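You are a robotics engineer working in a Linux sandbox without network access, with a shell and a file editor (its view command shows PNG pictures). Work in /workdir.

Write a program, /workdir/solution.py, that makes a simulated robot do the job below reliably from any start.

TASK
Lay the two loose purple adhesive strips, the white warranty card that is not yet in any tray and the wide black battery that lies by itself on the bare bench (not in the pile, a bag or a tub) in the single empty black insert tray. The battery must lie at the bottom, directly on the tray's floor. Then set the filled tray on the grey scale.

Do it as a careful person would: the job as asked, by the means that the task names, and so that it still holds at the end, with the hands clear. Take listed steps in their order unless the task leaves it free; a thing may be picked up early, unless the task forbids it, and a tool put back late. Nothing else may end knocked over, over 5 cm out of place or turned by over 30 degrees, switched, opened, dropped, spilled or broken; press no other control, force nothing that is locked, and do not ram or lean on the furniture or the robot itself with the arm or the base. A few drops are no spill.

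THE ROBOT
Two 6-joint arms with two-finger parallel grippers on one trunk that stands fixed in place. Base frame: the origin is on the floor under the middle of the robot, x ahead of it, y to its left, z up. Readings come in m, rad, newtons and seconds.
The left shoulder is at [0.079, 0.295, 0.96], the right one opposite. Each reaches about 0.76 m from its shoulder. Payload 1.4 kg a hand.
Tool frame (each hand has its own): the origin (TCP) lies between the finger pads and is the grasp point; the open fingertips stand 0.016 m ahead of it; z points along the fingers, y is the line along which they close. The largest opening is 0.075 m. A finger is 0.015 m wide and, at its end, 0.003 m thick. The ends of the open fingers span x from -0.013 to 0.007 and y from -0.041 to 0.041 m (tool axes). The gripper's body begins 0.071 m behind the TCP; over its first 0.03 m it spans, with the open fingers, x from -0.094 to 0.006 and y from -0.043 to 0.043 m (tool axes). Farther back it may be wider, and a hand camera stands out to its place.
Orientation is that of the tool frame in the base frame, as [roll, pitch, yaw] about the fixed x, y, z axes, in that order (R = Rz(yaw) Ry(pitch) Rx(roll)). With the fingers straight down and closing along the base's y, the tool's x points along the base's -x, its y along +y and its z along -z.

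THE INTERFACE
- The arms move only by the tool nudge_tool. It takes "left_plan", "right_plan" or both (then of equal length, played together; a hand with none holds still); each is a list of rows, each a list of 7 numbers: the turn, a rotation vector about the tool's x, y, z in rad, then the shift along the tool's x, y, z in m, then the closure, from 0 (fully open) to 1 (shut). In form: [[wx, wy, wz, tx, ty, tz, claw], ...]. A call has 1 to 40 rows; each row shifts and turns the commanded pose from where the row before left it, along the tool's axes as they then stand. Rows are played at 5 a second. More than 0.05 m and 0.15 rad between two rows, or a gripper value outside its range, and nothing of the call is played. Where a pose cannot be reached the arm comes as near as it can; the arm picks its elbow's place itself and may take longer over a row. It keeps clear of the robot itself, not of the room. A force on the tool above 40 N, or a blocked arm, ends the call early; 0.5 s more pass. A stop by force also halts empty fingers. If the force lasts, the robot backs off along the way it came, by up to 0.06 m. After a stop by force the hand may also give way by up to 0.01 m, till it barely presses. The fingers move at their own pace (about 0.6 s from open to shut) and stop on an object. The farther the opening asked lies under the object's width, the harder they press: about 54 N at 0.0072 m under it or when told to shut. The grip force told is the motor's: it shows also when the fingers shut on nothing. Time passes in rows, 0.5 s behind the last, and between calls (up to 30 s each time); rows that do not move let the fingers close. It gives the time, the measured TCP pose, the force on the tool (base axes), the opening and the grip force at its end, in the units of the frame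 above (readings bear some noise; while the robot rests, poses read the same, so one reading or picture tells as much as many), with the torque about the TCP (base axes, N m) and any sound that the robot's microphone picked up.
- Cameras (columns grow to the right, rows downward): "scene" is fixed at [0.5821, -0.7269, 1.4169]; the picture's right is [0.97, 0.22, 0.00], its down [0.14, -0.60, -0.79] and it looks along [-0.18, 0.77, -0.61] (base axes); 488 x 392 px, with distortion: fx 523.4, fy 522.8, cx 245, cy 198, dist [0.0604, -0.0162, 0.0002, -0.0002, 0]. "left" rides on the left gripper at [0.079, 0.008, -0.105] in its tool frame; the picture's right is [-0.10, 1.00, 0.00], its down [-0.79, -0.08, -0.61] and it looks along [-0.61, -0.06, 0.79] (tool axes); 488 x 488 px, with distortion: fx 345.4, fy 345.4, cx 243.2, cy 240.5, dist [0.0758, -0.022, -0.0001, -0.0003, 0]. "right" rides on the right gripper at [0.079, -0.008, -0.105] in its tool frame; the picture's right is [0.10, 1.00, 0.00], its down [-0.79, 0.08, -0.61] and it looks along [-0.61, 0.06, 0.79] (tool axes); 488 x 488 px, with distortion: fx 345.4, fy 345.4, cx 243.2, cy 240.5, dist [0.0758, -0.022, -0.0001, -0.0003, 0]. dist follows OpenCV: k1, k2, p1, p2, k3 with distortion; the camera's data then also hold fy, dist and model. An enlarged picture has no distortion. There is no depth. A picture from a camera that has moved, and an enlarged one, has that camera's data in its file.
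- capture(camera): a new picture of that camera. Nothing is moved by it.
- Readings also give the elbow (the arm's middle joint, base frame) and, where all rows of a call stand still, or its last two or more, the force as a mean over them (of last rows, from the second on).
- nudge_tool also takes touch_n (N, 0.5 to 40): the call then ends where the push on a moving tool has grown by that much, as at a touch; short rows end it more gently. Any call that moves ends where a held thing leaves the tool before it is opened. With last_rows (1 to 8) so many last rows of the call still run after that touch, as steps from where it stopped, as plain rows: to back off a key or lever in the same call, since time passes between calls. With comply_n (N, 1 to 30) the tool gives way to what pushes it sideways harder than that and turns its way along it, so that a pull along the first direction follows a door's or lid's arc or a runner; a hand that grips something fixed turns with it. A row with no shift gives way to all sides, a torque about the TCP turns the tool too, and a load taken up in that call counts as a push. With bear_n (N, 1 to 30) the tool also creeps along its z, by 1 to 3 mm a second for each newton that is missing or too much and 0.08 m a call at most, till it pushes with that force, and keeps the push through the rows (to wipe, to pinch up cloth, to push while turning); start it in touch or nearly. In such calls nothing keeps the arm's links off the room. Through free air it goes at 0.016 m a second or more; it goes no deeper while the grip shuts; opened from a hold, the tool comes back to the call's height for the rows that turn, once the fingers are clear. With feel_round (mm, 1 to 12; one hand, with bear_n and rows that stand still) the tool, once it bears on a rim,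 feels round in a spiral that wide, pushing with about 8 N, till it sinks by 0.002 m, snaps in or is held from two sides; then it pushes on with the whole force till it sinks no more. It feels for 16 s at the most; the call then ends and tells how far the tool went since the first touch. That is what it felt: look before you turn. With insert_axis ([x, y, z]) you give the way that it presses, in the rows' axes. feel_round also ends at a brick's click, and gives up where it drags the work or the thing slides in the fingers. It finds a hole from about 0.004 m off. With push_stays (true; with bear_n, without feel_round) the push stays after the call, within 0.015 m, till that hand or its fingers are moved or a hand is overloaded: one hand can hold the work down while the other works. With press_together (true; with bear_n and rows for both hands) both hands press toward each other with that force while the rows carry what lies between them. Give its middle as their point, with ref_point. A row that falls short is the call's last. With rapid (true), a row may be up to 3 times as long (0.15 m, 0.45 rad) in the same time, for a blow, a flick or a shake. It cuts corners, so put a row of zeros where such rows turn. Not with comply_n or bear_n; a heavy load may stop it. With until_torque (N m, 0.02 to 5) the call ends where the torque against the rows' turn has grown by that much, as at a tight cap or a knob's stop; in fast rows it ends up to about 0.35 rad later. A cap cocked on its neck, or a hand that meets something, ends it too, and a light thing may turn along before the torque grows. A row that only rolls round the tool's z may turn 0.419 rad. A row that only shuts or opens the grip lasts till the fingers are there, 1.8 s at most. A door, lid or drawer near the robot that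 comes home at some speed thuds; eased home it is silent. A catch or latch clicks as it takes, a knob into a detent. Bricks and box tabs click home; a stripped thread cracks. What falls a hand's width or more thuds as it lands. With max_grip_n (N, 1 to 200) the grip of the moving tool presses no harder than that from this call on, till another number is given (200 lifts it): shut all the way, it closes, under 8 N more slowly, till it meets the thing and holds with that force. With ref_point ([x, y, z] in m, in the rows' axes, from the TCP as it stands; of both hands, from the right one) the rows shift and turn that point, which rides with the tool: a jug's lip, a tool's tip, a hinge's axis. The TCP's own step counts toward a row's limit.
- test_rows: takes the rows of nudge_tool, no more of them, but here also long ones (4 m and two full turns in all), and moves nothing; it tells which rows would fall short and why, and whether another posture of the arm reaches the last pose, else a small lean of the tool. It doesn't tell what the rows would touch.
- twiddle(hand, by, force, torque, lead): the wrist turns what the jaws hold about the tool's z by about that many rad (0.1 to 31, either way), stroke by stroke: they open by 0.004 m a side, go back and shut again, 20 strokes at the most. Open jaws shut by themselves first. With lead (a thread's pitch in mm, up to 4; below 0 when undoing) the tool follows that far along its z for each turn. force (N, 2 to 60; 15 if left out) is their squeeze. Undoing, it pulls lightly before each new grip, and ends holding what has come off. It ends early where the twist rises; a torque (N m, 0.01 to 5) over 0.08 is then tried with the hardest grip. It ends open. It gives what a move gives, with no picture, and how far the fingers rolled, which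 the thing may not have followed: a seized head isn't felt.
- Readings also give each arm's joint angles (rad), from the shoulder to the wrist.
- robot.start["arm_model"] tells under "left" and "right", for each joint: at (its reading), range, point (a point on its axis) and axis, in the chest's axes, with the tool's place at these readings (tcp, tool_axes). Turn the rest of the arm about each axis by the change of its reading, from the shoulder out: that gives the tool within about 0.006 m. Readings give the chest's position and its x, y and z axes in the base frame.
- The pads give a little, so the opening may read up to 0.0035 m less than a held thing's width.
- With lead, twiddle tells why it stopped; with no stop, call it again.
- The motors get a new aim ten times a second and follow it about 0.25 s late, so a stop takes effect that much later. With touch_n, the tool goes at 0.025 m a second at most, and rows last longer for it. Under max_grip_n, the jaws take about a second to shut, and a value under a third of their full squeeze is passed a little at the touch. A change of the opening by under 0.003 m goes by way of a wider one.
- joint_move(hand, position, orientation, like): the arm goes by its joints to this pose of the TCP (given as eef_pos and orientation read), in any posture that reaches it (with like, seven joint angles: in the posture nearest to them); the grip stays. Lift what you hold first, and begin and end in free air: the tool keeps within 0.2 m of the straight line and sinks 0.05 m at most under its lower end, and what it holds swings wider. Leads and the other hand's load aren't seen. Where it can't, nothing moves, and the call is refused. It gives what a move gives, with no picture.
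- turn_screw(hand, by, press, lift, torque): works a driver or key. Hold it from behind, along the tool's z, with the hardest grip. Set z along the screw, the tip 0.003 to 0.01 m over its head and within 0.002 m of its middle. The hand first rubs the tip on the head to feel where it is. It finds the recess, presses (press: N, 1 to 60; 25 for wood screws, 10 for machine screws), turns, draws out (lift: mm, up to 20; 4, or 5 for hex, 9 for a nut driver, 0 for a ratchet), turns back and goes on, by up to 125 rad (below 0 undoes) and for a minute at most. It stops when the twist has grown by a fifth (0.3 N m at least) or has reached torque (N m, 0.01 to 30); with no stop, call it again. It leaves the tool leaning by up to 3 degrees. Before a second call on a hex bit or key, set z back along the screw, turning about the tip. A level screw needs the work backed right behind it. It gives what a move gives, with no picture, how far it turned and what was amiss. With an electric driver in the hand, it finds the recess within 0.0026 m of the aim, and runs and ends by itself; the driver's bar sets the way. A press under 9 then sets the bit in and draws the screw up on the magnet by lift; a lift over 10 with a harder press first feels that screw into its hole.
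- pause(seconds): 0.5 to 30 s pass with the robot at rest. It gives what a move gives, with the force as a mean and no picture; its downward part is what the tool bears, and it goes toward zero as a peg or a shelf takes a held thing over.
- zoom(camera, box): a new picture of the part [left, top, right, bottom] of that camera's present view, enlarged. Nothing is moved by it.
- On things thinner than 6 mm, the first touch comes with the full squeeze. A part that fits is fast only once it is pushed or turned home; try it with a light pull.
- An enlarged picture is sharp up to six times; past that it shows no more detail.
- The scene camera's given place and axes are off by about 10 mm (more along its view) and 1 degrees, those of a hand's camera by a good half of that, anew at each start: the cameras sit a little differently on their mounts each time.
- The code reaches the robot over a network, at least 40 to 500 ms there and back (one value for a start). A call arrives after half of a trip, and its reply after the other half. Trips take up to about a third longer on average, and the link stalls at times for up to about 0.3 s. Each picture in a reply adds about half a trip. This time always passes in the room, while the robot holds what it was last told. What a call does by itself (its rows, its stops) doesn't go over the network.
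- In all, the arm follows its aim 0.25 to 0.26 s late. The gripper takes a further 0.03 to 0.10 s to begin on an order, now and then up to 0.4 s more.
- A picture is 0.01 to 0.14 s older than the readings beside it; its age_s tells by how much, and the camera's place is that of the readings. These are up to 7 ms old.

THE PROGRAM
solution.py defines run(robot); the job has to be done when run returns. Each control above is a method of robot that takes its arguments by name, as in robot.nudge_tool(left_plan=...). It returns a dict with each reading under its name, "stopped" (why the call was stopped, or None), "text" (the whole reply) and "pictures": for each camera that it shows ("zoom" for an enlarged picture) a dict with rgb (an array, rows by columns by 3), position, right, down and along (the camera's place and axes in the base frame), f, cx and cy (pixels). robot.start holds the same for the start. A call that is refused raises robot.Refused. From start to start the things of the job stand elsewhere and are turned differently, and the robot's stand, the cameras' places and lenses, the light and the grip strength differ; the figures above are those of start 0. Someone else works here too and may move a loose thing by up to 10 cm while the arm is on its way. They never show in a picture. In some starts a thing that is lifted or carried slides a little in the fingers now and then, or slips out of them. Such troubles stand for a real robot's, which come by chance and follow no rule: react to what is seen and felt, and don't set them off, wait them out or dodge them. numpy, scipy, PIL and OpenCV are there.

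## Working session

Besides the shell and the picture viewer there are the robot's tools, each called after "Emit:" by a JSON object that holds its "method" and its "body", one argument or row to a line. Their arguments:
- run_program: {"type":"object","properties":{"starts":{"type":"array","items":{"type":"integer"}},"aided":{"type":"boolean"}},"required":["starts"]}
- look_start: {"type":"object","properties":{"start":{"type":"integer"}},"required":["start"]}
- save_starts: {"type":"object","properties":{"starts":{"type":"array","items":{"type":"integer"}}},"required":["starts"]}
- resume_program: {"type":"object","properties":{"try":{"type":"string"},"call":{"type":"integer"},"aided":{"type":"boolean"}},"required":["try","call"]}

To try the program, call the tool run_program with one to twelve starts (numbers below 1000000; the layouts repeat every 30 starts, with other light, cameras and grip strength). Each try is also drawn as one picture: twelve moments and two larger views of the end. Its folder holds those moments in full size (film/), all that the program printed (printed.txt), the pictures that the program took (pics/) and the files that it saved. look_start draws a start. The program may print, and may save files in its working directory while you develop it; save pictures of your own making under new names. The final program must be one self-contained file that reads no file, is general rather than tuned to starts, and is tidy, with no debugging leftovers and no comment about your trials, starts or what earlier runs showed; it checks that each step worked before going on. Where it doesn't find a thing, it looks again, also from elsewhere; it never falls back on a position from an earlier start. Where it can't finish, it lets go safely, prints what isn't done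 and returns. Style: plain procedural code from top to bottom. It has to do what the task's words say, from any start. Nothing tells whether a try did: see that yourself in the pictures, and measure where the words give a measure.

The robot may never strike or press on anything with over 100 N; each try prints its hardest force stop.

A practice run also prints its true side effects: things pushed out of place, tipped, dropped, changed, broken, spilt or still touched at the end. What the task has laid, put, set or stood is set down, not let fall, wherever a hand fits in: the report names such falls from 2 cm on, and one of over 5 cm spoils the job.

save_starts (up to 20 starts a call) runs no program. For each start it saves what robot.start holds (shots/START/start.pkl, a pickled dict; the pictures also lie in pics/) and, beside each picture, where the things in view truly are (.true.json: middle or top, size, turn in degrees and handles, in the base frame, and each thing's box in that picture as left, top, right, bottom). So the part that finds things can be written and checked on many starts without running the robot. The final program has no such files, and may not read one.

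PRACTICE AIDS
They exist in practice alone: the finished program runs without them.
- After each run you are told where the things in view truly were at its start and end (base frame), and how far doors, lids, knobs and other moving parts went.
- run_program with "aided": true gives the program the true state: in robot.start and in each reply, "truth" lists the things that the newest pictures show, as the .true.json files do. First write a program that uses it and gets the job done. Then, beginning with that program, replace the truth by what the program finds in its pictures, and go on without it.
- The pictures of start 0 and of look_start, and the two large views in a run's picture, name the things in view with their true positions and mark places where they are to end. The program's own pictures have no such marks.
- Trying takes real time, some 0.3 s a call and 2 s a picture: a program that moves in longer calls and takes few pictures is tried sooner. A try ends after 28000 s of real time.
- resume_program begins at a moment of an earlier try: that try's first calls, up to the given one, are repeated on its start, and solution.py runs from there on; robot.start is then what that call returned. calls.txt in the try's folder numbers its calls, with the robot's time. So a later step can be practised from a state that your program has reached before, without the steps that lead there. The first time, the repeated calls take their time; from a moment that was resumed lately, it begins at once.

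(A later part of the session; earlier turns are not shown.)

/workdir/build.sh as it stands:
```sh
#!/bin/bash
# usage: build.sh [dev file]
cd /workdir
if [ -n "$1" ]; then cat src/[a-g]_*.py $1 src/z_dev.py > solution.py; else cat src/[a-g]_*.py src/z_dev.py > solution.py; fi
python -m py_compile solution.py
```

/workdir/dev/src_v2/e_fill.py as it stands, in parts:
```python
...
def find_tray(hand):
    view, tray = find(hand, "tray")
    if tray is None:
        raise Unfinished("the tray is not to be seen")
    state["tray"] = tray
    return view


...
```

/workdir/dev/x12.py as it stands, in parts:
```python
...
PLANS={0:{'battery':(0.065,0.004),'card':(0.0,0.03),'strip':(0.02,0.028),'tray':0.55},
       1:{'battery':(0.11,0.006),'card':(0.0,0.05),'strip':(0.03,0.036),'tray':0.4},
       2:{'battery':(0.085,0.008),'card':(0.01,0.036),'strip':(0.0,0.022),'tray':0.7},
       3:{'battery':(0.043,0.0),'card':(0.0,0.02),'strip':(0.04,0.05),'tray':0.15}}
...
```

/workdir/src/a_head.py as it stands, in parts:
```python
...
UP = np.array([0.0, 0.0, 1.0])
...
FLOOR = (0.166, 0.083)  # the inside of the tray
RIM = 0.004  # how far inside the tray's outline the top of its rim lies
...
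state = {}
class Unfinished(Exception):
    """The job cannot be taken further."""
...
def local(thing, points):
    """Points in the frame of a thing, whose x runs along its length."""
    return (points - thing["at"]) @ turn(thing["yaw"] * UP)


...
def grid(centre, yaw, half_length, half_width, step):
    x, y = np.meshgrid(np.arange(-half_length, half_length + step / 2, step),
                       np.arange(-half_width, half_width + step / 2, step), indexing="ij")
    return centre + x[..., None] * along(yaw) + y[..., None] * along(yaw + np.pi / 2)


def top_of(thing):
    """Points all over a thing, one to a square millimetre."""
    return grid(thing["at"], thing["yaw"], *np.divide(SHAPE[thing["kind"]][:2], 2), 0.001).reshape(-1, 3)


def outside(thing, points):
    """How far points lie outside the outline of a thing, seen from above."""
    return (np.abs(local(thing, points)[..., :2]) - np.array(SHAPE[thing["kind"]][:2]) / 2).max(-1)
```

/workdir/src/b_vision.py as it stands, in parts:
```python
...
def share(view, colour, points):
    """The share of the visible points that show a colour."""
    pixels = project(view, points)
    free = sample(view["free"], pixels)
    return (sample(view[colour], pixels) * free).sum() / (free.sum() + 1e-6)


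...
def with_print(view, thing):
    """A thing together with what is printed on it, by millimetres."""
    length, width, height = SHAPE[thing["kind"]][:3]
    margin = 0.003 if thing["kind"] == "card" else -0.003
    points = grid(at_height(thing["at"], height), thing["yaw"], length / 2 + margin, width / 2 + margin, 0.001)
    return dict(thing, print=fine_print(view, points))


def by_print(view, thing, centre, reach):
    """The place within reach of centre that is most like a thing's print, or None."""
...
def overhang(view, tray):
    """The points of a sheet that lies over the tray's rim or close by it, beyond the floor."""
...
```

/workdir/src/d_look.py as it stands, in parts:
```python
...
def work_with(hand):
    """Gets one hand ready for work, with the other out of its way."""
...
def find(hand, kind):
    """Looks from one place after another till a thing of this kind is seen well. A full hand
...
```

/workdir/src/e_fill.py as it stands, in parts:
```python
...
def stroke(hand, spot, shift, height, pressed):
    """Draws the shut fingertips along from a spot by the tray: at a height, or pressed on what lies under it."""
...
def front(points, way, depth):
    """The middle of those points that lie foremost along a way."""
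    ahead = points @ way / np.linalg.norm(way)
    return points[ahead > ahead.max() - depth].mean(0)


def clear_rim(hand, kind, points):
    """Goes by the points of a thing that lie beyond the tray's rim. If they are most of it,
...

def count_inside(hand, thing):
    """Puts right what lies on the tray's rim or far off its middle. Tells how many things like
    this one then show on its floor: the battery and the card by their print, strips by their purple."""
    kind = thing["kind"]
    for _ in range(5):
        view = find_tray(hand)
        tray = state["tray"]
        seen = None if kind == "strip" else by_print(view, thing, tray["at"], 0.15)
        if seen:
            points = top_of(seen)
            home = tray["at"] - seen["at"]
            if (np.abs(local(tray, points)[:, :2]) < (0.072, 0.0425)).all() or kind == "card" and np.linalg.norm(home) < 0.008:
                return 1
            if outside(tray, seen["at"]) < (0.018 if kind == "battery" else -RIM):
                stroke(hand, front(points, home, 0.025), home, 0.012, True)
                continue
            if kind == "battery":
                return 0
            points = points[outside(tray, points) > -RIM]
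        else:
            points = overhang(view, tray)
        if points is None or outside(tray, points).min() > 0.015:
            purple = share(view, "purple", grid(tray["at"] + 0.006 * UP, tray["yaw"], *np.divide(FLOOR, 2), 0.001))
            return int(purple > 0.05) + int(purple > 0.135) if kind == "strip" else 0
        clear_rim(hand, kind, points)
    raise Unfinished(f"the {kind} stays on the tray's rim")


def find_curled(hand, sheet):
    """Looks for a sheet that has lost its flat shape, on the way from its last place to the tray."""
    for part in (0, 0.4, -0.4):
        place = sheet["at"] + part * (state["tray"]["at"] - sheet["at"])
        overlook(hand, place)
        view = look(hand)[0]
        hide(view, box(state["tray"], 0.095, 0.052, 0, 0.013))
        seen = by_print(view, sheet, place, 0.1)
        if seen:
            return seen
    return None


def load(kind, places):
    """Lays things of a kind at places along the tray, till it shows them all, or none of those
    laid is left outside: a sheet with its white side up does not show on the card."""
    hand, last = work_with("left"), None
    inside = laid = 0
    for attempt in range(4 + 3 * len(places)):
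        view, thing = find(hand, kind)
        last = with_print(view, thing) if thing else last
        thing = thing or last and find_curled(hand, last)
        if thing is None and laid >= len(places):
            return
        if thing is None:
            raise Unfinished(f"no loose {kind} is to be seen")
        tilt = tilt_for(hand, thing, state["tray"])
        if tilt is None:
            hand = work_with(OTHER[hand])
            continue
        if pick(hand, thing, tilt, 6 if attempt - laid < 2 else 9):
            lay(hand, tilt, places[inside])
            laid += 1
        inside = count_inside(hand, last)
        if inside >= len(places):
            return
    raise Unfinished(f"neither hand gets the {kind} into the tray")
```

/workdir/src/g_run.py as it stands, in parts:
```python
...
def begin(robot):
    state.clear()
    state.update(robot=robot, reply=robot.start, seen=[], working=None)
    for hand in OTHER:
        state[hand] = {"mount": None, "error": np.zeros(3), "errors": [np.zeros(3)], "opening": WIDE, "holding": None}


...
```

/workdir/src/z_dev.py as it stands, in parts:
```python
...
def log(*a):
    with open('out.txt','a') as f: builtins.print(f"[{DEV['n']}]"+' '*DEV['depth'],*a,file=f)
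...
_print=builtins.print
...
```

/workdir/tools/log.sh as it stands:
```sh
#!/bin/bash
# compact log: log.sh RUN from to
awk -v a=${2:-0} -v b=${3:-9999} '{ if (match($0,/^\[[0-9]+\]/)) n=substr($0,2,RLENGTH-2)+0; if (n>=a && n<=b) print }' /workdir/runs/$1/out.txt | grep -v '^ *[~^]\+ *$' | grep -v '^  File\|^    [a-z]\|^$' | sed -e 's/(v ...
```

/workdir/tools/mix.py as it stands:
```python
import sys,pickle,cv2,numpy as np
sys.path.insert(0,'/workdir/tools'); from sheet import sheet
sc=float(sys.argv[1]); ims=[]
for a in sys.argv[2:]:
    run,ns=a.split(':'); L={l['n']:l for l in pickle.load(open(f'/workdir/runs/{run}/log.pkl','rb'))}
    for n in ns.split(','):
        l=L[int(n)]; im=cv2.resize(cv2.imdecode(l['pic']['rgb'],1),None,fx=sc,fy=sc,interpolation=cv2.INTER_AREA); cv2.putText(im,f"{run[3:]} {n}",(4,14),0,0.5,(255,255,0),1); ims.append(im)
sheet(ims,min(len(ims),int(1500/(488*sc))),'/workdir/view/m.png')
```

```bash
cd /workdir && tools/log.sh 036_start6 35 60 190 | grep -v TRUTH | head -40;  tools/log.sh 036_start3 63 86 150 | grep -v TRUTH
```

```text
[35] < look (<card .447,.203 y53 s1.05 m1.00 v0.9> <tray .324,.111 y138 s0.94 m0.77 v0.8>)) lean=[ 1.2 -0.2] sag=3.1 h=154
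[35] < find = <tray .324,.111 y138 s0.94 m0.77 v0.8>) 
[35] < by_print ([.324,.111,.760] .150) = <battery .436,.022 y138 s0.55 m0.89 v1.0> [-.143,-.008,.000]
[35] < count_inside 0 
[35] > find (left battery)
[37] < look (<strip .528,.117 y52 s1.02 m0.97 v0.7> <scale .552,-.190 y296 s0.98 m1.00 v0.6> <battery .425,.022 y138 s0.91 m0.92 v0.7>)) lean=[ 2.1 -1.3] sag=-4.8 h=151
[37] < find = <battery .425,.022 y138 s0.91 m0.92 v0.7>) 
[37] < tilt_for .140 
[37] > pick (left <battery .425,.022 y138 s0.91 m0.92 v0.7> .140 6)
[40] < look ()) lean=[ 2.1 -1.3] sag=-4.8 h=40
[40] < pick = False 
[40] > find (left tray)
[44] < look (<card .447,.205 y53 s1.06 m1.00 v0.9> <tray .325,.113 y138 s0.94 m0.76 v0.8>)) lean=[ 1.3 -0.1] sag=3.0 h=151
[44] < find = <tray .325,.113 y138 s0.94 m0.76 v0.8>) 
[44] < by_print ([.325,.113,.760] .150) = <battery .433,.028 y138 s0.53 m0.92 v0.7> [-.137,-.009,.000]
[44] < count_inside 0 
[44] > find (left battery)
[46] < look (<strip .531,.119 y52 s1.04 m0.95 v1.0> <scale .556,-.192 y296 s0.96 m1.00 v0.7> <strip .494,.146 y42 s0.95 m0.98 v1.0>)) lean=[ 1.6 -0.7] sag=1.6 h=154
[48] < look (<strip .527,.117 y52 s1.02 m0.96 v0.6> <battery .425,.022 y138 s1.00 m0.98 v0.7> <scale .551,-.190 y296 s0.93 m1.00 v0.7> <strip .483,.136 y42 s0.81 m0.67 v0.3>)) lean=[ 1.8 -1.
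[48] < find = <battery .425,.022 y138 s1.00 m0.98 v0.7>) 
[48] < tilt_for .140 
[48] > pick (left <battery .425,.022 y138 s1.00 m0.98 v0.7> .140 6)
[51] < look ()) lean=[ 1.8 -1.1] sag=-3.9 h=40
[51] < pick = False 
[51] > find (left tray)
[55] < look (<card .447,.205 y53 s1.06 m1.00 v0.9> <tray .326,.113 y138 s0.94 m0.77 v0.8> <strip .496,.153 y46 s0.91 m1.00 v0.3>)) lean=[ 1.3 -0.1] sag=3.1 h=150
[55] < find = <tray .326,.113 y138 s0.94 m0.77 v0.8>) 
[55] < by_print ([.326,.113,.760] .150) = <battery .434,.027 y138 s0.60 m0.98 v0.7> [-.138,-.009,.000]
[55] < count_inside 0 
[55] > find (left battery)
[57] < look (<strip .531,.119 y52 s1.03 m0.95 v1.0> <strip .494,.146 y42 s1.03 m0.98 v1.0> <scale .556,-.192 y296 s0.94 m1.00 v0.7> <card .446,.197 y53 s0.71 m1.00 v0.2>)) lean=[ 1.6 -0.6] s
[59] < look (<strip .527,.117 y52 s1.01 m0.96 v0.6> <battery .425,.022 y138 s0.99 m0.92 v0.7> <scale .551,-.191 y296 s0.91 m1.00 v0.7>)) lean=[ 1.8 -1.2] sag=-4.2 h=146
[59] < find = <battery .425,.022 y138 s0.99 m0.92 v0.7>) 
[59] < tilt_for .140 
[59] > pick (left <battery .425,.022 y138 s0.99 m0.92 v0.7> .140 9)
[63] < look (<tray .383,.040 y135 s0.84 m0.88 v0.4>)) lean=[1.3 2.9] sag=-8.7 h=143
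[63] < find = (None None) 
[65] < look (<strip .608,.038 y49 s1.00 m0.95 v1.0> <strip .572,.067 y39 s0.99 m0.94 v0.8> <card .525,.120 y50 s0.82 m1.00 v0.2> <scale .603,-.261 y22
[65] < by_print ([.518,-.108,.760] .100) = <battery .448,-.041 y314 s0.43 m0.88 v1.0> [-.092,.014,.000]
[65] < find_curled <battery .448,-.041 y314 s0.43 m0.88 v1.0> 
[65] < tilt_for .279 
[65] > pick (left <battery .448,-.041 y314 s0.43 m0.88 v1.0> .279 6)
[69] < look ()) lean=[3.1 0.8] sag=-3.2 h=36
[69] < by_print ([.448,-.041,.760] .020) = <battery .472,-.041 y134 s0.42 m0.88 v1.0> [-.109,-.003,.000]
[71] < look ()) lean=[3.1 0.8] sag=-3.2 h=36
[71] < by_print ([.472,-.041,.760] .020) = <battery .478,-.046 y136 s0.54 m0.88 v1.0> [-.116,-.004,.000]
[74] < look ()) lean=[3.1 0.8] sag=-3.2 h=14
[74] < by_print ([.478,-.046,.760] .020) = <battery .482,-.050 y136 s0.50 m0.88 v1.0> [-.122,-.004,.000]
[77] < look ()) lean=[3.1 0.8] sag=-3.2 h=14
[77] < by_print ([.482,-.050,.760] .020) = <battery .478,-.046 y136 s0.51 m0.88 v1.0> [-.116,-.004,.000]
[80] < look ()) lean=[3.1 0.8] sag=-3.2 h=13
[80] < by_print ([.478,-.046,.760] .020) = <battery .478,-.047 y136 s0.45 m0.88 v1.0> [-.117,-.003,.000]
[86] < press_evenly None tip=[.476,-.044,.001] Fz=4.6 w=.0745
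[86] < stand_by True 
```

```bash
cd /workdir && python - <<'EOF'
def sub(p,a,b):
    s=open(p).read(); assert s.count(a)==1,(p,a,s.count(a)); open(p,'w').write(s.replace(a,b))
s=open('src/e_fill.py').read()
a=s.index('def count_inside'); b=s.index('def find_curled')
s=s[:a]+'''def strips_shown(view, tray):
    purple = share(view, "purple", grid(tray["at"] + 0.006 * UP, tray["yaw"], *np.divide(FLOOR, 2), 0.001))
    return int(purple > 0.05) + int(purple > 0.135)


def count_inside(hand, thing):
    """Puts right what lies on the tray's rim or far off its middle. Gives how many things like this
    one then show on its floor, and the battery if it leans on the tray from outside."""
    kind = thing["kind"]
    for _ in range(5):
        view = find_tray(hand)
        tray = state["tray"]
        seen = None if kind == "strip" else by_print(view, thing, tray["at"], 0.15)
        points = top_of(seen) if seen else overhang(view, tray)
        if points is None or outside(tray, points).min() > 0.015:
            return strips_shown(view, tray) if kind == "strip" else 0, None
        if seen:
            home = tray["at"] - seen["at"]
            on_floor = (np.abs(local(tray, points)[:, :2]) < (0.072, 0.0425)).all()
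            if on_floor or kind == "card" and np.linalg.norm(home) < 0.008:
                return 1, None
            if outside(tray, seen["at"]) < (0.018 if kind == "battery" else -RIM):
                stroke(hand, front(points, home, 0.025), home, 0.012, True)
                continue
            if kind == "battery":
                return 0, seen
        clear_rim(hand, kind, points[outside(tray, points) > -RIM])
    raise Unfinished(f"the {kind} stays on the tray's rim")


'''+s[b:]
open('src/e_fill.py','w').write(s)
sub('src/e_fill.py','''    hand, last = work_with("left"), None
    inside = laid = 0
    for attempt in range(4 + 3 * len(places)):
        view, thing = find(hand, kind)
        last = with_print(view, thing) if thing else last
        thing = thing or last and find_curled(hand, last)
''','''    hand = work_with("left")
    inside = laid = 0
    last = leaning = None
    for attempt in range(4 + 3 * len(places)):
        view, thing = (None, None) if leaning else find(hand, kind)
        last = with_print(view, thing) if thing else last
        thing = thing or leaning or last and find_curled(hand, last)
''')
sub('src/e_fill.py','        inside = count_inside(hand, last)\n','        inside, leaning = count_inside(hand, last)\n')
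sub('tools/sum.py',"re.search(r'= (\\d)',r)","re.search(r'= \\(?(\\d)',r)")
EOF
python - <<'EOF'
s=open('/workdir/dev/x12.py').read()
s=s.replace("INJ={}","""PLANS[0]={'battery':(0.137,0.004),'tray':0.55}
PLANS[2]={'battery':(0.12,0.004),'tray':0.7}
PLANS[1]={'battery':(0.11,0.006),'card':(0.0,0.05),'strip':(0.03,0.036),'tray':0.4}
PLANS[3]={'card':(0.01,0.06),'strip':(0.04,0.05),'tray':0.15}
INJ={}""")
open('/workdir/dev/x14.py','w').write(s)
EOF
./build.sh dev/x14.py
```

```text
(no output)
```

Emit:
{"method": "run_program", "body": {
  "starts": [25,26,27,28],
  "aided": true
}}

```text
start 25: the program ran to its end; ended at 418 s after 245 calls; force stops 0; side effects: none; picture: runs/037_start25/film.png
truly, at the start (base frame, m): wide battery middle [0.516, -0.092, 0.762], turned -45.0 degrees; insert top [0.395, 0.044, 0.762], turned -45.0 degrees; adhesive strip middle [0.569, 0.074, 0.76], its own corners [[0.538, 0.068, 0.76], [0.557, 0.045, 0.76], [0.6, 0.08, 0.76], [0.582, 0.104, 0.76]], 100% lying open; adhesive strip middle [0.605, 0.046, 0.76], its own corners [[0.575, 0.035, 0.76], [0.598, 0.015, 0.76], [0.634, 0.057, 0.76], [0.612, 0.077, 0.76]], 100% lying open; warranty card middle [0.523, 0.127, 0.76], its own corners [[0.476, 0.12, 0.76], [0.525, 0.079, 0.76], [0.571, 0.134, 0.76], [0.522, 0.175, 0.76]], 100% lying open; insert tray middle [0.396, 0.042, 0.767], turned -45.0 degrees; check scale middle [0.645, -0.279, 0.769], turned 136.0 degrees; phone battery middle [0.601, 0.334, 0.821], turned -173.0 degrees; phone battery middle [0.604, 0.335, 0.816], turned -170.0 degrees; phone battery middle [0.603, 0.33, 0.807], turned -165.0 degrees; phone battery middle [0.604, 0.334, 0.812], turned -169.0 degrees; phone battery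 middle [0.606, 0.332, 0.803], turned -164.0 degrees; phone battery middle [0.606, 0.327, 0.794], turned -156.0 degrees; phone battery middle [0.607, 0.332, 0.798], turned -163.0 degrees; phone battery middle [0.607, 0.326, 0.789], turned -157.0 degrees; phone battery middle [0.607, 0.324, 0.785], turned -157.0 degrees
truly, at the end (base frame, m): wide battery middle [0.406, 0.055, 0.764], turned -56.0 degrees; insert top [0.412, 0.075, 0.762], turned -56.0 degrees; adhesive strip middle [0.573, 0.075, 0.76], its own corners [[0.541, 0.071, 0.76], [0.559, 0.047, 0.76], [0.604, 0.08, 0.76], [0.587, 0.104, 0.76]], 100% lying open; adhesive strip middle [0.605, 0.046, 0.76], its own corners [[0.575, 0.035, 0.76], [0.598, 0.015, 0.76], [0.634, 0.057, 0.76], [0.612, 0.077, 0.76]], 100% lying open; warranty card middle [0.417, 0.062, 0.769], its own corners [[0.432, 0.108, 0.768], [0.376, 0.081, 0.78], [0.402, 0.018, 0.775], [0.46, 0.042, 0.767]], 100% lying open; insert tray middle [0.413, 0.073, 0.767], turned -56.0 degrees; check scale middle [0.645, -0.279, 0.769], turned 136.0 degrees; front filled anti-static bag middle [0.272, 0.599, 0.764]; phone battery middle [0.608, 0.368, 0.825], turned -89.0 degrees; phone battery middle [0.601, 0.334, 0.821], turned -173.0 degrees; phone battery middle [0.604, 0.335, 0.816], turned -170.0 degrees; phone battery middle [0.604, 0.334, 0.812], turned -169.0 degrees; phone battery middle [0.603, 0.33, 0.807], turned -165.0 degrees; phone battery middle [0.606, 0.332, 0.803], turned -164.0 degrees; filled anti-static bag middle [0.247, 0.71, 0.764]; phone battery middle [0.607, 0.332, 0.798], turned -163.0 degrees
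truly, parts that move: check scale tare button slides from 0 (shut) to 2 (open) mm: -0 at the start, -0 to -0 on the way, -0 at the end
Stopped: the card stays on the tray's rim. Not done: card in the tray, strips in the tray, tray on the scale.

start 26: the program ran to its end; ended at 606 s after 389 calls; force stops 0; side effects: none; picture: runs/037_start26/film.png
truly, at the start (base frame, m): wide battery middle [0.481, -0.057, 0.762], turned -45.0 degrees; insert top [0.359, 0.079, 0.762], turned -45.0 degrees; adhesive strip middle [0.534, 0.11, 0.76], its own corners [[0.503, 0.104, 0.76], [0.522, 0.08, 0.76], [0.565, 0.116, 0.76], [0.546, 0.139, 0.76]], 100% lying open; adhesive strip middle [0.569, 0.081, 0.76], its own corners [[0.54, 0.07, 0.76], [0.562, 0.05, 0.76], [0.599, 0.093, 0.76], [0.576, 0.112, 0.76]], 100% lying open; warranty card middle [0.488, 0.163, 0.76], its own corners [[0.44, 0.156, 0.76], [0.489, 0.114, 0.76], [0.536, 0.17, 0.76], [0.487, 0.211, 0.76]], 100% lying open; insert tray middle [0.361, 0.078, 0.767], turned -45.0 degrees; check scale middle [0.642, -0.32, 0.769], turned -52.0 degrees; check scale tare button middle [0.625, -0.399, 0.779], slid to -0.0 (shut 0.0, open 0.002); phone battery middle [0.566, 0.37, 0.821], turned -173.0 degrees; phone battery middle [0.568, 0.37, 0.816], turned -170.0 degrees; phone battery middle [0.567, 0.366, 0.807], turned -165.0 degrees; phone battery middle [0.569, 0.369, 0.812], turned -169.0 degrees; phone battery middle [0.571, 0.367, 0.803], turned -164.0 degrees; phone battery middle [0.571, 0.363, 0.794], turned -156.0 degrees; phone battery middle [0.571, 0.367, 0.798], turned -163.0 degrees; phone battery middle [0.571, 0.361, 0.789], turned -157.0 degrees
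truly, at the end (base frame, m): wide battery middle [0.638, -0.307, 0.782], turned -7.0 degrees; insert top [0.641, -0.317, 0.78], turned -4.0 degrees; adhesive strip middle [0.619, -0.308, 0.785], its own corners [[0.601, -0.335, 0.785], [0.631, -0.338, 0.785], [0.636, -0.282, 0.785], [0.606, -0.279, 0.785]], 100% lying open; adhesive strip middle [0.654, -0.317, 0.785], its own corners [[0.637, -0.344, 0.785], [0.667, -0.346, 0.785], [0.671, -0.291, 0.786], [0.641, -0.288, 0.785]], 100% lying open; warranty card middle [0.634, -0.314, 0.785], its own corners [[0.604, -0.276, 0.785], [0.593, -0.339, 0.784], [0.664, -0.352, 0.784], [0.675, -0.289, 0.784]], 100% lying open; insert tray middle [0.643, -0.317, 0.785], turned -4.0 degrees; check scale middle [0.642, -0.32, 0.769], turned -52.0 degrees; front filled anti-static bag middle [0.237, 0.634, 0.764]; phone battery middle [0.566, 0.37, 0.821], turned -173.0 degrees; phone battery middle [0.573, 0.403, 0.825], turned -89.0 degrees; phone battery middle [0.568, 0.37, 0.816], turned -170.0 degrees; phone battery middle [0.569, 0.369, 0.812], turned -169.0 degrees; phone battery middle [0.567, 0.366, 0.807], turned -165.0 degrees; phone battery middle [0.571, 0.367, 0.803], turned -164.0 degrees; phone battery middle [0.571, 0.367, 0.798], turned -163.0 degrees; insert tray middle [0.448, 0.651, 0.807], turned -49.0 degrees
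truly, parts that move: check scale tare button slides from 0 (shut) to 2 (open) mm: -0 at the start, -0 to -0 on the way, -0 at the end
The filled tray stands on the scale.

start 27: the program ran to its end; ended at 548 s after 339 calls; force stops 0; side effects: none; picture: runs/037_start27/film.png
truly, at the start (base frame, m): wide battery middle [0.552, -0.056, 0.762], turned -45.0 degrees; insert top [0.43, 0.079, 0.762], turned -45.0 degrees; adhesive strip middle [0.605, 0.11, 0.76], its own corners [[0.573, 0.104, 0.76], [0.592, 0.081, 0.76], [0.636, 0.116, 0.76], [0.617, 0.139, 0.76]], 100% lying open; adhesive strip middle [0.64, 0.082, 0.76], its own corners [[0.61, 0.07, 0.76], [0.633, 0.051, 0.76], [0.67, 0.093, 0.76], [0.647, 0.113, 0.76]], 100% lying open; warranty card middle [0.559, 0.163, 0.76], its own corners [[0.511, 0.156, 0.76], [0.56, 0.115, 0.76], [0.606, 0.17, 0.76], [0.557, 0.211, 0.76]], 100% lying open; insert tray middle [0.431, 0.078, 0.767], turned -45.0 degrees; check scale middle [0.719, -0.276, 0.769], turned -150.0 degrees; check scale tare button middle [0.643, -0.249, 0.779], slid to -0.0 (shut 0.0, open 0.002); phone battery middle [0.637, 0.37, 0.821], turned -173.0 degrees; phone battery middle [0.639, 0.37, 0.816], turned -170.0 degrees; phone battery middle [0.638, 0.366, 0.807], turned -165.0 degrees; phone battery middle [0.639, 0.369, 0.812], turned -169.0 degrees; phone battery middle [0.642, 0.367, 0.803], turned -164.0 degrees; phone battery middle [0.641, 0.363, 0.794], turned -156.0 degrees; phone battery middle [0.642, 0.367, 0.798], turned -163.0 degrees; phone battery middle [0.642, 0.361, 0.789], turned -157.0 degrees
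truly, at the end (base frame, m): wide battery middle [0.452, 0.093, 0.764], turned -37.0 degrees; insert top [0.459, 0.104, 0.762], turned -36.0 degrees; adhesive strip middle [0.471, 0.112, 0.767], its own corners [[0.441, 0.103, 0.767], [0.462, 0.082, 0.767], [0.501, 0.122, 0.768], [0.48, 0.143, 0.768]], 100% lying open; adhesive strip middle [0.471, 0.096, 0.767], its own corners [[0.441, 0.084, 0.767], [0.464, 0.065, 0.767], [0.5, 0.109, 0.767], [0.477, 0.128, 0.768]], 100% lying open; warranty card middle [0.448, 0.099, 0.766], its own corners [[0.438, 0.146, 0.766], [0.4, 0.094, 0.766], [0.458, 0.052, 0.766], [0.496, 0.103, 0.766]], 100% lying open; insert tray middle [0.461, 0.103, 0.767], turned -36.0 degrees; check scale middle [0.719, -0.276, 0.769], turned -150.0 degrees; phone battery middle [0.637, 0.37, 0.821], turned -173.0 degrees; phone battery middle [0.639, 0.37, 0.816], turned -170.0 degrees; phone battery middle [0.639, 0.369, 0.812], turned -169.0 degrees; phone battery middle [0.638, 0.366, 0.807], turned -165.0 degrees; phone battery middle [0.642, 0.367, 0.803], turned -164.0 degrees; phone battery middle [0.642, 0.367, 0.798], turned -163.0 degrees; phone battery middle [0.641, 0.363, 0.794], turned -156.0 degrees; phone battery middle [0.642, 0.361, 0.789], turned -157.0 degrees; phone battery middle [0.642, 0.359, 0.785], turned -157.0 degrees
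truly, parts that move: check scale tare button slides from 0 (shut) to 2 (open) mm: -0 at the start, -0 to -0 on the way, -0 at the end
Stopped: the tray is not to be seen. Not done: tray on the scale.

start 28: the program ran to its end; ended at 552 s after 363 calls; force stops 0; side effects: none; picture: runs/037_start28/film.png
truly, at the start (base frame, m): wide battery middle [0.481, -0.056, 0.762], turned -45.0 degrees; insert top [0.359, 0.079, 0.762], turned -45.0 degrees; adhesive strip middle [0.534, 0.11, 0.76], its own corners [[0.503, 0.104, 0.76], [0.522, 0.081, 0.76], [0.565, 0.116, 0.76], [0.546, 0.139, 0.76]], 100% lying open; adhesive strip middle [0.569, 0.082, 0.76], its own corners [[0.54, 0.07, 0.76], [0.562, 0.051, 0.76], [0.599, 0.093, 0.76], [0.576, 0.113, 0.76]], 100% lying open; warranty card middle [0.488, 0.163, 0.76], its own corners [[0.44, 0.156, 0.76], [0.489, 0.115, 0.76], [0.535, 0.17, 0.76], [0.486, 0.211, 0.76]], 100% lying open; insert tray middle [0.361, 0.078, 0.767], turned -45.0 degrees; check scale middle [0.6, -0.222, 0.769], turned -17.0 degrees; phone battery middle [0.566, 0.37, 0.821], turned -173.0 degrees; phone battery middle [0.567, 0.366, 0.807], turned -165.0 degrees; phone battery middle [0.568, 0.37, 0.816], turned -170.0 degrees; phone battery middle [0.569, 0.369, 0.812], turned -169.0 degrees; phone battery middle [0.571, 0.367, 0.803], turned -164.0 degrees; phone battery middle [0.571, 0.363, 0.794], turned -156.0 degrees; phone battery middle [0.571, 0.361, 0.789], turned -157.0 degrees; phone battery middle [0.571, 0.367, 0.798], turned -163.0 degrees; phone battery middle [0.571, 0.359, 0.785], turned -157.0 degrees
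truly, at the end (base frame, m): wide battery middle [0.597, -0.223, 0.782], turned -1.0 degrees; insert top [0.6, -0.221, 0.78], turned 0.0 degrees; adhesive strip middle [0.605, -0.215, 0.785], its own corners [[0.59, -0.243, 0.785], [0.62, -0.243, 0.785], [0.619, -0.187, 0.785], [0.589, -0.187, 0.785]], 100% lying open; adhesive strip middle [0.577, -0.216, 0.785], its own corners [[0.563, -0.244, 0.785], [0.593, -0.244, 0.785], [0.591, -0.188, 0.785], [0.561, -0.189, 0.785]], 100% lying open; warranty card middle [0.596, -0.215, 0.784], its own corners [[0.561, -0.182, 0.784], [0.559, -0.246, 0.785], [0.631, -0.248, 0.785], [0.633, -0.184, 0.784]], 100% lying open; insert tray middle [0.602, -0.221, 0.785], turned 0.0 degrees; check scale middle [0.6, -0.222, 0.769], turned -17.0 degrees; front filled anti-static bag middle [0.237, 0.634, 0.764]; short battery middle [0.567, 0.421, 0.821], turned -81.0 degrees; phone battery middle [0.566, 0.37, 0.821], turned -173.0 degrees; phone battery middle [0.573, 0.403, 0.825], turned -89.0 degrees; phone battery middle [0.568, 0.37, 0.816], turned -170.0 degrees; phone battery middle [0.569, 0.369, 0.812], turned -169.0 degrees; phone battery middle [0.567, 0.366, 0.807], turned -165.0 degrees; phone battery middle [0.571, 0.367, 0.803], turned -164.0 degrees; phone battery middle [0.571, 0.367, 0.798], turned -163.0 degrees
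truly, parts that move: check scale tare button slides from 0 (shut) to 2 (open) mm: -0 at the start, -0 to -0 on the way, -0 at the end
The filled tray stands on the scale.
```

```bash
cd /workdir && python tools/sum.py runs/037_*
```

```text
start25 B19 p- in0 B39 INJ LOST72 p.53 DRAG77 p.70 in1 C101 L INJ p.56 DRAG142 p- SWEEP168 p.53 DRAG183 p.45 DRAG205 MISS219 p.61 DRAG225 !!Stopped: the card stays on the tray's rim. Not done: card in the end245 | tilt  | battery 19->22 [30,-53,0]; battery 81->96 [-80,49,-10]; battery 145->161 [36,36,0]; card 145->161 [41,42,-1]; tray 145->161 [40,42,0]; battery 172->183 [-7,-7,0]; card 172->183 [-5,-10,0]; tray 172->183 [-7,-8,0]; battery 188->205 [25,22,0]; card 188->205 [21,21,10]; tray 188->205 [27,26,0]; battery 209->225 [-46,-31,0]; card 209->225 [-62,-25,-1]; tray 209->225 [-43,-28,0]
start26 B10 INJ LOST35 p.56 in0 B40 p.53 p.47 p.74 in1 C75 p.76 in1 S116 in1 S152 in2 T206 INJ w.59 onF FETCH251 T251 w.43 w.39 w.47 onF T314 L LOST329 w.35 onF T345 w.69 onT OK end389 | tilt 4/21 3/23 5/24 5/26 3/32 3/36 3/31 3/31 1/40 1/37 2/33 1/37 | battery 103->114 [7,7,0]; battery 320->334 [-7,-12,0]; card 320->334 [-7,-10,1]; tray 320->334 [-5,-11,0]
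start27 B19 p.72 in1 C56 INJ p- DRAG89 p.77 in0 C112 p.83 in1 S150 INJ DRAG191 MISS204 SWEEP210 in1 S228 in2 T296 LOST312 w.51 onF !!Stopped: the tray is not to be seen. Not done: tray on the scale end339 | tilt  | card 92->110 [19,32,-8]; battery 194->210 [22,23,0]; card 194->210 [23,26,0]; tray 194->210 [32,32,0]
start28 B10 INJ LOST34 p.54 in0 B40 p.53 p.83 MISS48 p.80 p.75 in1 C80 p.73 in1 S126 in1 S161 in2 T225 INJ w.56 onF FETCH264 T264 w.43 w.37 w.52 onF T321 w.57 onT OK end363 | tilt 3/28 7/17 3/34 4/35 7/23 7/28 8/22 9/18 1/41 1/41 1/37 1/37 | 
```

```bash
cd /workdir && tools/log.sh 037_start25 138 230 170 | grep -v "find\|tilt_for" | sed 's/ stri\[[^]]*\]//g' | head -48; echo; tools/log.sh 037_start27 186 212 170 | grep -v "find\|tilt_for" | head; echo;  tools/log.sh 037_start27 294 325 170 | grep -v "find\|tilt_for" | head -20
```

```text
[139] < lay = None 
 TRUTH batt[.398,.036,.764] y-29 t0 card[.433,.076,.764] tray[.396,.042,.767] y-45 t0
[142] < look (<tray .397,.044 y132 s0.89 m0.76 v0.7>)) lean=[ 1.3 -3.1] sag=2.2 h=158
[142] < by_print ([.397,.044,.760] .150) = <card .435,.076 y312 s0.56 m1.00 v1.0> [-.001,-.049,.000]
[142] > stroke (left [.451,.091,.760] [.041,.037,-.000] .010 True)
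[145] < look (<tray .398,.046 y132 s0.89 m0.74 v0.3> <strip .574,.069 y38 s1.01 m0.92 v0.8> <strip .443,.095 y131 s0.62 m0.55 v0.9>)) lean=[ 1.1 -4. ] sag=0.9 h=36
[150] < touch_down None tip=[.449,.093,.002] Fz=6.2 w=.0002
[159] < stroke = None 
 TRUTH batt[.434,.072,.764] y-40 t0 card[.474,.118,.763] tray[.436,.084,.767] y-49 t0
[161] < look (<strip .476,.126 y130 s0.52 m0.80 v1.0>)) lean=[-1.4 -3.3] sag=-3.9 h=145
[163] < look ()) lean=[ 0.7 -3.6] sag=2.1 h=149
[166] < look (<strip .574,.067 y38 s1.01 m0.91 v1.0> <strip .609,.036 y48 s0.92 m0.95 v1.0>)) lean=[ 0.5 -4.4] sag=0.6 h=159
[168] < look (<tray .442,.084 y129 s0.92 m0.80 v0.8>)) lean=[ 2.6 -2.6] sag=7.4 h=147
[168] < by_print ([.442,.084,.760] .150) = None 
[168] < overhang () = R 318 [-.087,-.066,.010]
[168] > stroke (left [.565,.071,.770] [-.043,-.035,.000] .015 False)
[172] < look (<tray .441,.091 y128 s0.92 m0.92 v0.3> <strip .574,.074 y36 s1.04 m0.95 v1.0> <strip .609,.043 y47 s1.03 m0.94 v0.8>)) lean=[ 1. -2.8] sag=3.9 h=32
[181] < stroke = None 
 TRUTH batt[.427,.065,.764] y-44 t0 card[.469,.108,.763] tray[.429,.076,.767] y-54 t0
[183] < look (<strip .570,.067 y40 s1.00 m0.91 v1.0> <strip .606,.037 y48 s0.99 m0.91 v1.0> <tray .430,.077 y124 s0.85 m0.80 v0.8>)) lean=[ 1. -3.3] sag=2.3 h=147
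[183] < by_print ([.430,.077,.760] .150) = <card .471,.106 y306 s0.53 m1.00 v1.0> [.002,-.050,.000]
[183] > stroke (left [.489,.119,.760] [.045,.031,-.000] .010 True)
[188] < look (<tray .429,.082 y125 s0.85 m0.70 v0.4> <strip .570,.069 y39 s0.99 m0.91 v0.5> <strip .605,.040 y46 s0.96 m1.00 v0.4>)) lean=[ 1.7 -3.4] sag=2.9 h=36
[195] < touch_down None tip=[.484,.127,.002] Fz=5.8 w=.0000
[203] < stroke = None 
 TRUTH batt[.452,.087,.764] y-58 t0 card[0.49,.129,.773] tray[.456,.102,.767] y-58 t0
[205] < look (<strip .611,.040 y46 s0.98 m0.93 v1.0> <tray .462,.107 y119 s0.81 m0.76 v0.8> <strip .581,.072 y33 s0.73 m0.83 v0.7>)) lean=[ 3. -3.7] sag=0.2 h=146
[205] < by_print ([.462,.107,.760] .150) = <card .499,.131 y306 s0.45 m1.00 v1.0> [.004,-.044,.000]
[205] > stroke (left [.482,.119,.760] [-.037,-.024,.000] .012 True)
[209] < look (<tray .459,.104 y119 s0.81 m0.68 v0.4> <strip .576,.070 y33 s0.98 m0.89 v0.6> <strip .606,.039 y46 s0.97 m0.96 v0.6>)) lean=[ 2.5 -3.5] sag=2.5 h=38
[214] < touch_down None tip=[.472,.116,.005] Fz=7.8 w=.0002
[219] < go False MISS tip=[.429,.088,.005] Fz=4.7 w=.0002
[223] < stroke = None 
 TRUTH batt[.406,.056,.764] y-56 t0 card[.428,.104,.772] tray[.413,.074,.767] y-56 t0
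[225] < look (<strip .577,.070 y35 s1.02 m0.91 v1.0> <strip .609,.038 y48 s1.01 m0.93 v1.0> <tray .416,.075 y121 s0.92 m0.82 v0.6>)) lean=[ 0.7 -3.9] sag=1.2 h=146
[225] < by_print ([.416,.075,.760] .150) = <card .432,.107 y320 s0.61 m1.00 v1.0> [.018,-.030,.000]
[225] > stroke (left [.422,.085,.760] [-.016,-.031,.000] .012 True)
[229] < look (<tray .414,.074 y120 s0.92 m0.71 v0.4> <strip .576,.065 y34 s0.58 m0.87 v0.9>)) lean=[ 0.5 -4.1] sag=1.3 h=34

[188] < lay = None 
 TRUTH batt[.432,.077,.764] y-45 t0 stri[.487,.102,0.77] stri[0.64,.082,0.76] card[.429,.079,.766] tray[.431,.078,.767] y-45 t0
[191] < look (<tray .429,.075 y137 s1.01 m0.88 v1.0>)) lean=[-0.2 2.6] sag=3.0 h=163
[191] < overhang () = R 893 [-.021,-.063,.010]
[191] > stroke (left [.492,.112,.770] [.034,.036,-.000] .010 True)
[194] < look (<tray .434,.071 y137 s1.01 m0.83 v0.4> <strip .646,.080 y52 s0.58 m0.95 v0.9>)) lean=[0.6 1.2] sag=0.3 h=33
[199] < touch_down None tip=[.493,.109,.002] Fz=4.3 w=.0002
[204] < go False MISS tip=[.519,.141,.002] Fz=2.1 w=.0002
[208] < stroke = None 
 TRUTH batt[.454,0.1,.764] y-37 t0 stri[.493,.138,.773] stri[0.64,.082,0.76] card[.452,.105,.766] tray[.463,0.11,.767] y-36 t0

[294] < look (<scale .725,-.278 y120 s0.68 m1.00 v0.5>)) lean=[ 1.7 -4.7] sag=8.7 h=66
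[294] < try_berth ([.699,-.293,.760] <scale .725,-.278 y120 s0.68 m1.00 v0.5>) 
[296] < look (<tray .474,.105 y144 s0.94 m0.99 v0.8>)) lean=[-0.3 -7.7] sag=-3.8 h=141
[296] < turning_place [.559,-.105,.760] 
[296] > take_tray (right -1 .937 .698)
[299] < look (<tray .470,.100 y143 s0.94 m1.00 v0.4>)) lean=[ 1.3 -7.6] sag=-0.2 h=51
[302] < look (<tray .465,.097 y144 s0.94 m0.96 v0.5>)) lean=[ 1.1 -7.5] sag=1.3 h=26
[308] < touch_down None tip=[.533,.043,-.003] Fz=6.2 w=.0282
[312] < grips False tip=[.536,.044,.043] Fz=-1.5 w=.0083
[312] < take_tray = None 
 TRUTH batt[.453,.095,.807] y-37 t1 stri[.472,.113,0.81] stri[.472,.098,0.81] card[.449,.101,.809] tray[.462,.105,0.81] y-36 t1
[317] < look ()) lean=[ 0.8 -7.5] sag=0.0 h=153
[317] < by_walls ([.465,.097,.760] .080) = <tray .467,.089 y144 s0.51 m0.00 v0.0> 
[317] < survey (<tray .467,.089 y144 s0.51 m0.00 v0.0> False) 
[319] < look ()) lean=[ 0.8 -7.5] sag=0.0 h=155
[321] < look ()) lean=[ 0.8 -7.5] sag=0.0 h=157
[324] < look ()) lean=[ 0.8 -7.5] sag=0.0 h=139
```

```bash
cd /workdir && python tools/mix.py 0.75 037_start25:142,145,168,205 037_start27:191,194,296,319; cat > dev/x15.py <<'EOF'

def run(robot):
    begin(robot); log({k:v for k,v in robot.start.items() if k.startswith('right')}); _print(robot.start['text'][:900] if 'text' in robot.start else '')
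    for _ in range(3):
        r=robot.pause(seconds=0.5); _print(r['right_opening'],r['right_grasp_force'])
    for c in (1,1,0.95,1):
        r=robot.nudge_tool(right_plan=[[0]*6+[c]]*3); _print(c,r['right_opening'],r['right_grasp_force'],r['stopped'])
EOF
./build.sh dev/x15.py
```

```text
(no output)
```

View /workdir/view/m.png

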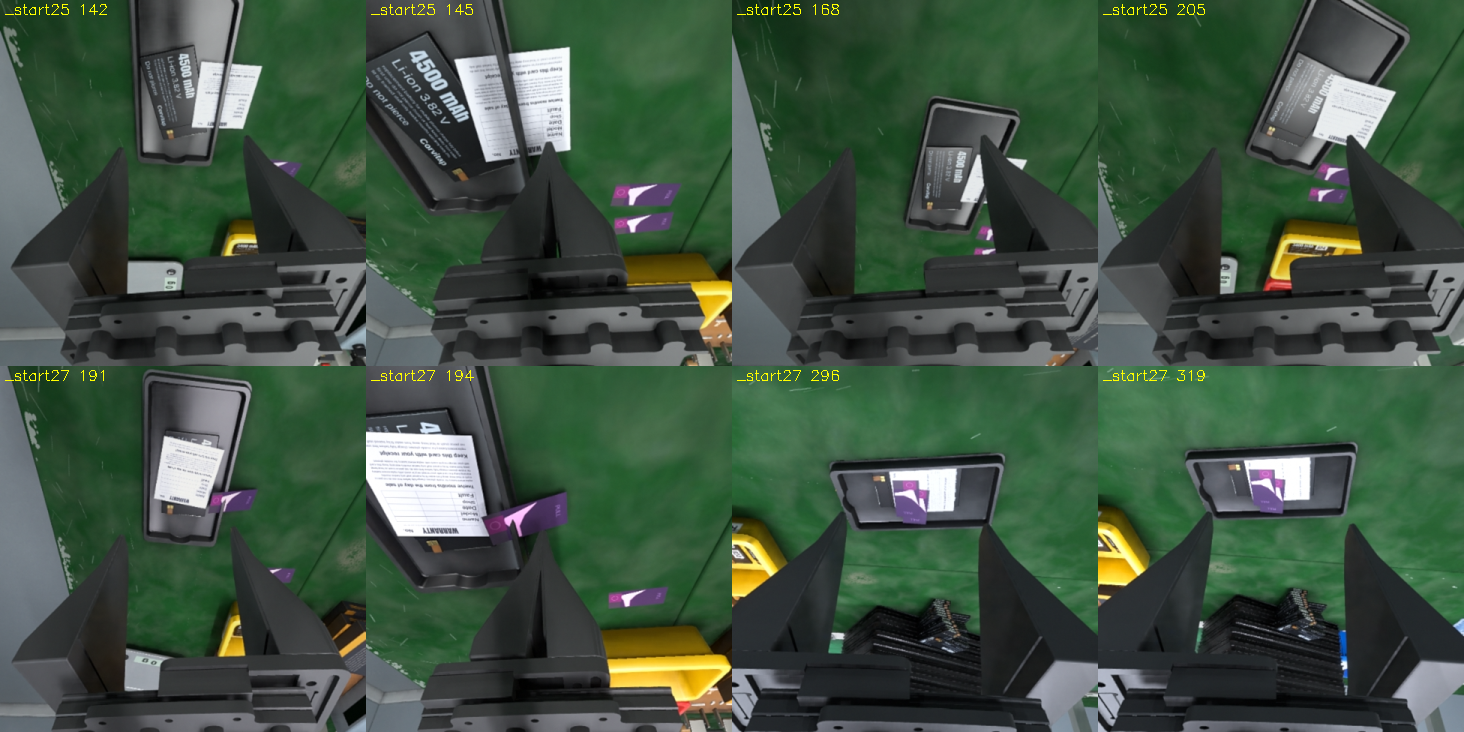

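Emit:
{"method": "resume_program", "body": {
  "try": "037_start27",
  "call": 312,
  "aided": true
}}

```text
start 27: the program ran to its end; ended at 514 s after 8 calls; force stops 0; side effects: insert is still touched; picture: runs/038_start27/film.png
truly, at the start (base frame, m): wide battery middle [0.552, -0.056, 0.762], turned -45.0 degrees; insert top [0.43, 0.079, 0.762], turned -45.0 degrees; adhesive strip middle [0.605, 0.11, 0.76], its own corners [[0.573, 0.104, 0.76], [0.592, 0.081, 0.76], [0.636, 0.116, 0.76], [0.617, 0.139, 0.76]], 100% lying open; adhesive strip middle [0.64, 0.082, 0.76], its own corners [[0.61, 0.07, 0.76], [0.633, 0.051, 0.76], [0.67, 0.093, 0.76], [0.647, 0.113, 0.76]], 100% lying open; warranty card middle [0.559, 0.163, 0.76], its own corners [[0.511, 0.156, 0.76], [0.56, 0.115, 0.76], [0.606, 0.17, 0.76], [0.557, 0.211, 0.76]], 100% lying open; insert tray middle [0.431, 0.078, 0.767], turned -45.0 degrees; check scale middle [0.719, -0.276, 0.769], turned -150.0 degrees; check scale tare button middle [0.643, -0.249, 0.779], slid to -0.0 (shut 0.0, open 0.002); phone battery middle [0.637, 0.37, 0.821], turned -173.0 degrees; phone battery middle [0.639, 0.37, 0.816], turned -170.0 degrees; phone battery middle [0.638, 0.366, 0.807], turned -165.0 degrees; phone battery middle [0.639, 0.369, 0.812], turned -169.0 degrees; phone battery middle [0.642, 0.367, 0.803], turned -164.0 degrees; phone battery middle [0.641, 0.363, 0.794], turned -156.0 degrees; phone battery middle [0.642, 0.367, 0.798], turned -163.0 degrees; phone battery middle [0.642, 0.361, 0.789], turned -157.0 degrees
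truly, at the end (base frame, m): wide battery middle [0.453, 0.095, 0.807], turned -37.0 degrees; insert top [0.46, 0.106, 0.806], turned -36.0 degrees; adhesive strip middle [0.471, 0.114, 0.813], its own corners [[0.442, 0.104, 0.814], [0.463, 0.084, 0.81], [0.501, 0.123, 0.818], [0.479, 0.143, 0.819]], 100% lying open; adhesive strip middle [0.473, 0.097, 0.819], its own corners [[0.443, 0.086, 0.818], [0.465, 0.068, 0.81], [0.503, 0.108, 0.82], [0.48, 0.127, 0.827]], 100% lying open; warranty card middle [0.449, 0.101, 0.81], its own corners [[0.439, 0.148, 0.81], [0.401, 0.097, 0.809], [0.459, 0.054, 0.813], [0.497, 0.106, 0.811]], 100% lying open; insert tray middle [0.462, 0.105, 0.81], turned -36.0 degrees; check scale middle [0.719, -0.276, 0.769], turned -150.0 degrees; phone battery middle [0.716, 0.027, 0.765], turned 45.0 degrees; returns tub middle [0.732, 0.011, 0.785], turned -45.0 degrees; phone battery middle [0.748, -0.005, 0.765], turned 46.0 degrees; check scale tare button middle [0.643, -0.249, 0.779], slid to -0.0 (shut 0.0, open 0.002); rejects tub middle [0.831, -0.088, 0.785], turned -45.0 degrees; phone battery middle [0.642, 0.358, 0.776], turned -151.0 degrees; phone battery middle [0.642, 0.359, 0.785], turned -157.0 degrees; phone battery middle [0.641, 0.358, 0.771], turned -150.0 degrees; phone battery middle [0.642, 0.36, 0.78], turned -154.0 degrees
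truly, parts that move: check scale tare button slides from 0 (shut) to 2 (open) mm: -0 at the start, -0 to -0 on the way, -0 at the end
time_s: 505.4
left_eef_pos: [0.279, 0.3984, 0.9723]
left_orientation: [3.126, 0.108, -3.137]
left_contact_force: [1.5, 1.0, 0.2]
left_mean force: [1.68, 0.1, 0.45]
left_moment: [0.01, -0.04, 0.01]
left_opening: 0.063
left_grasp_force: 0.1
left_joint angles: [-0.374, -0.065, 0.0, 1.906, 1.194, 1.546, -0.367]
left_elbow: [0.0639, 0.3022, 1.2249]
right_eef_pos: [0.5325, 0.0386, 0.8169]
right_orientation: [3.124, 0.562, -2.218]
right_contact_force: [5.6, 3.2, -1.7]
right_mean force: [6.7, 4.03, -1.64]
right_moment: [-0.08, -0.02, -0.01]
right_opening: 0.0084
right_grasp_force: 15.1
right_joint angles: [0.588, 1.044, 0.0, 0.96, 0.606, 1.377, -0.286]
right_elbow: [0.2639, -0.1598, 1.0952]
right joints allow a turn about the tool's z of: [2.269, -1.745]
chest position: [-0.0001, 0.0001, 0.9601]
chest axes: [[1.0, 0.0, 0.0], [0.0, 1.0, 0.0], [0.0, 0.0, 1.0]]
0.0084 14.5
0.0084 14.7
0.0084 14.7
1 0.0084 14.4 None
1 0.0084 14.9 None
0.95 0.0078 42.1 None
1 0.0078 41.4 None
```

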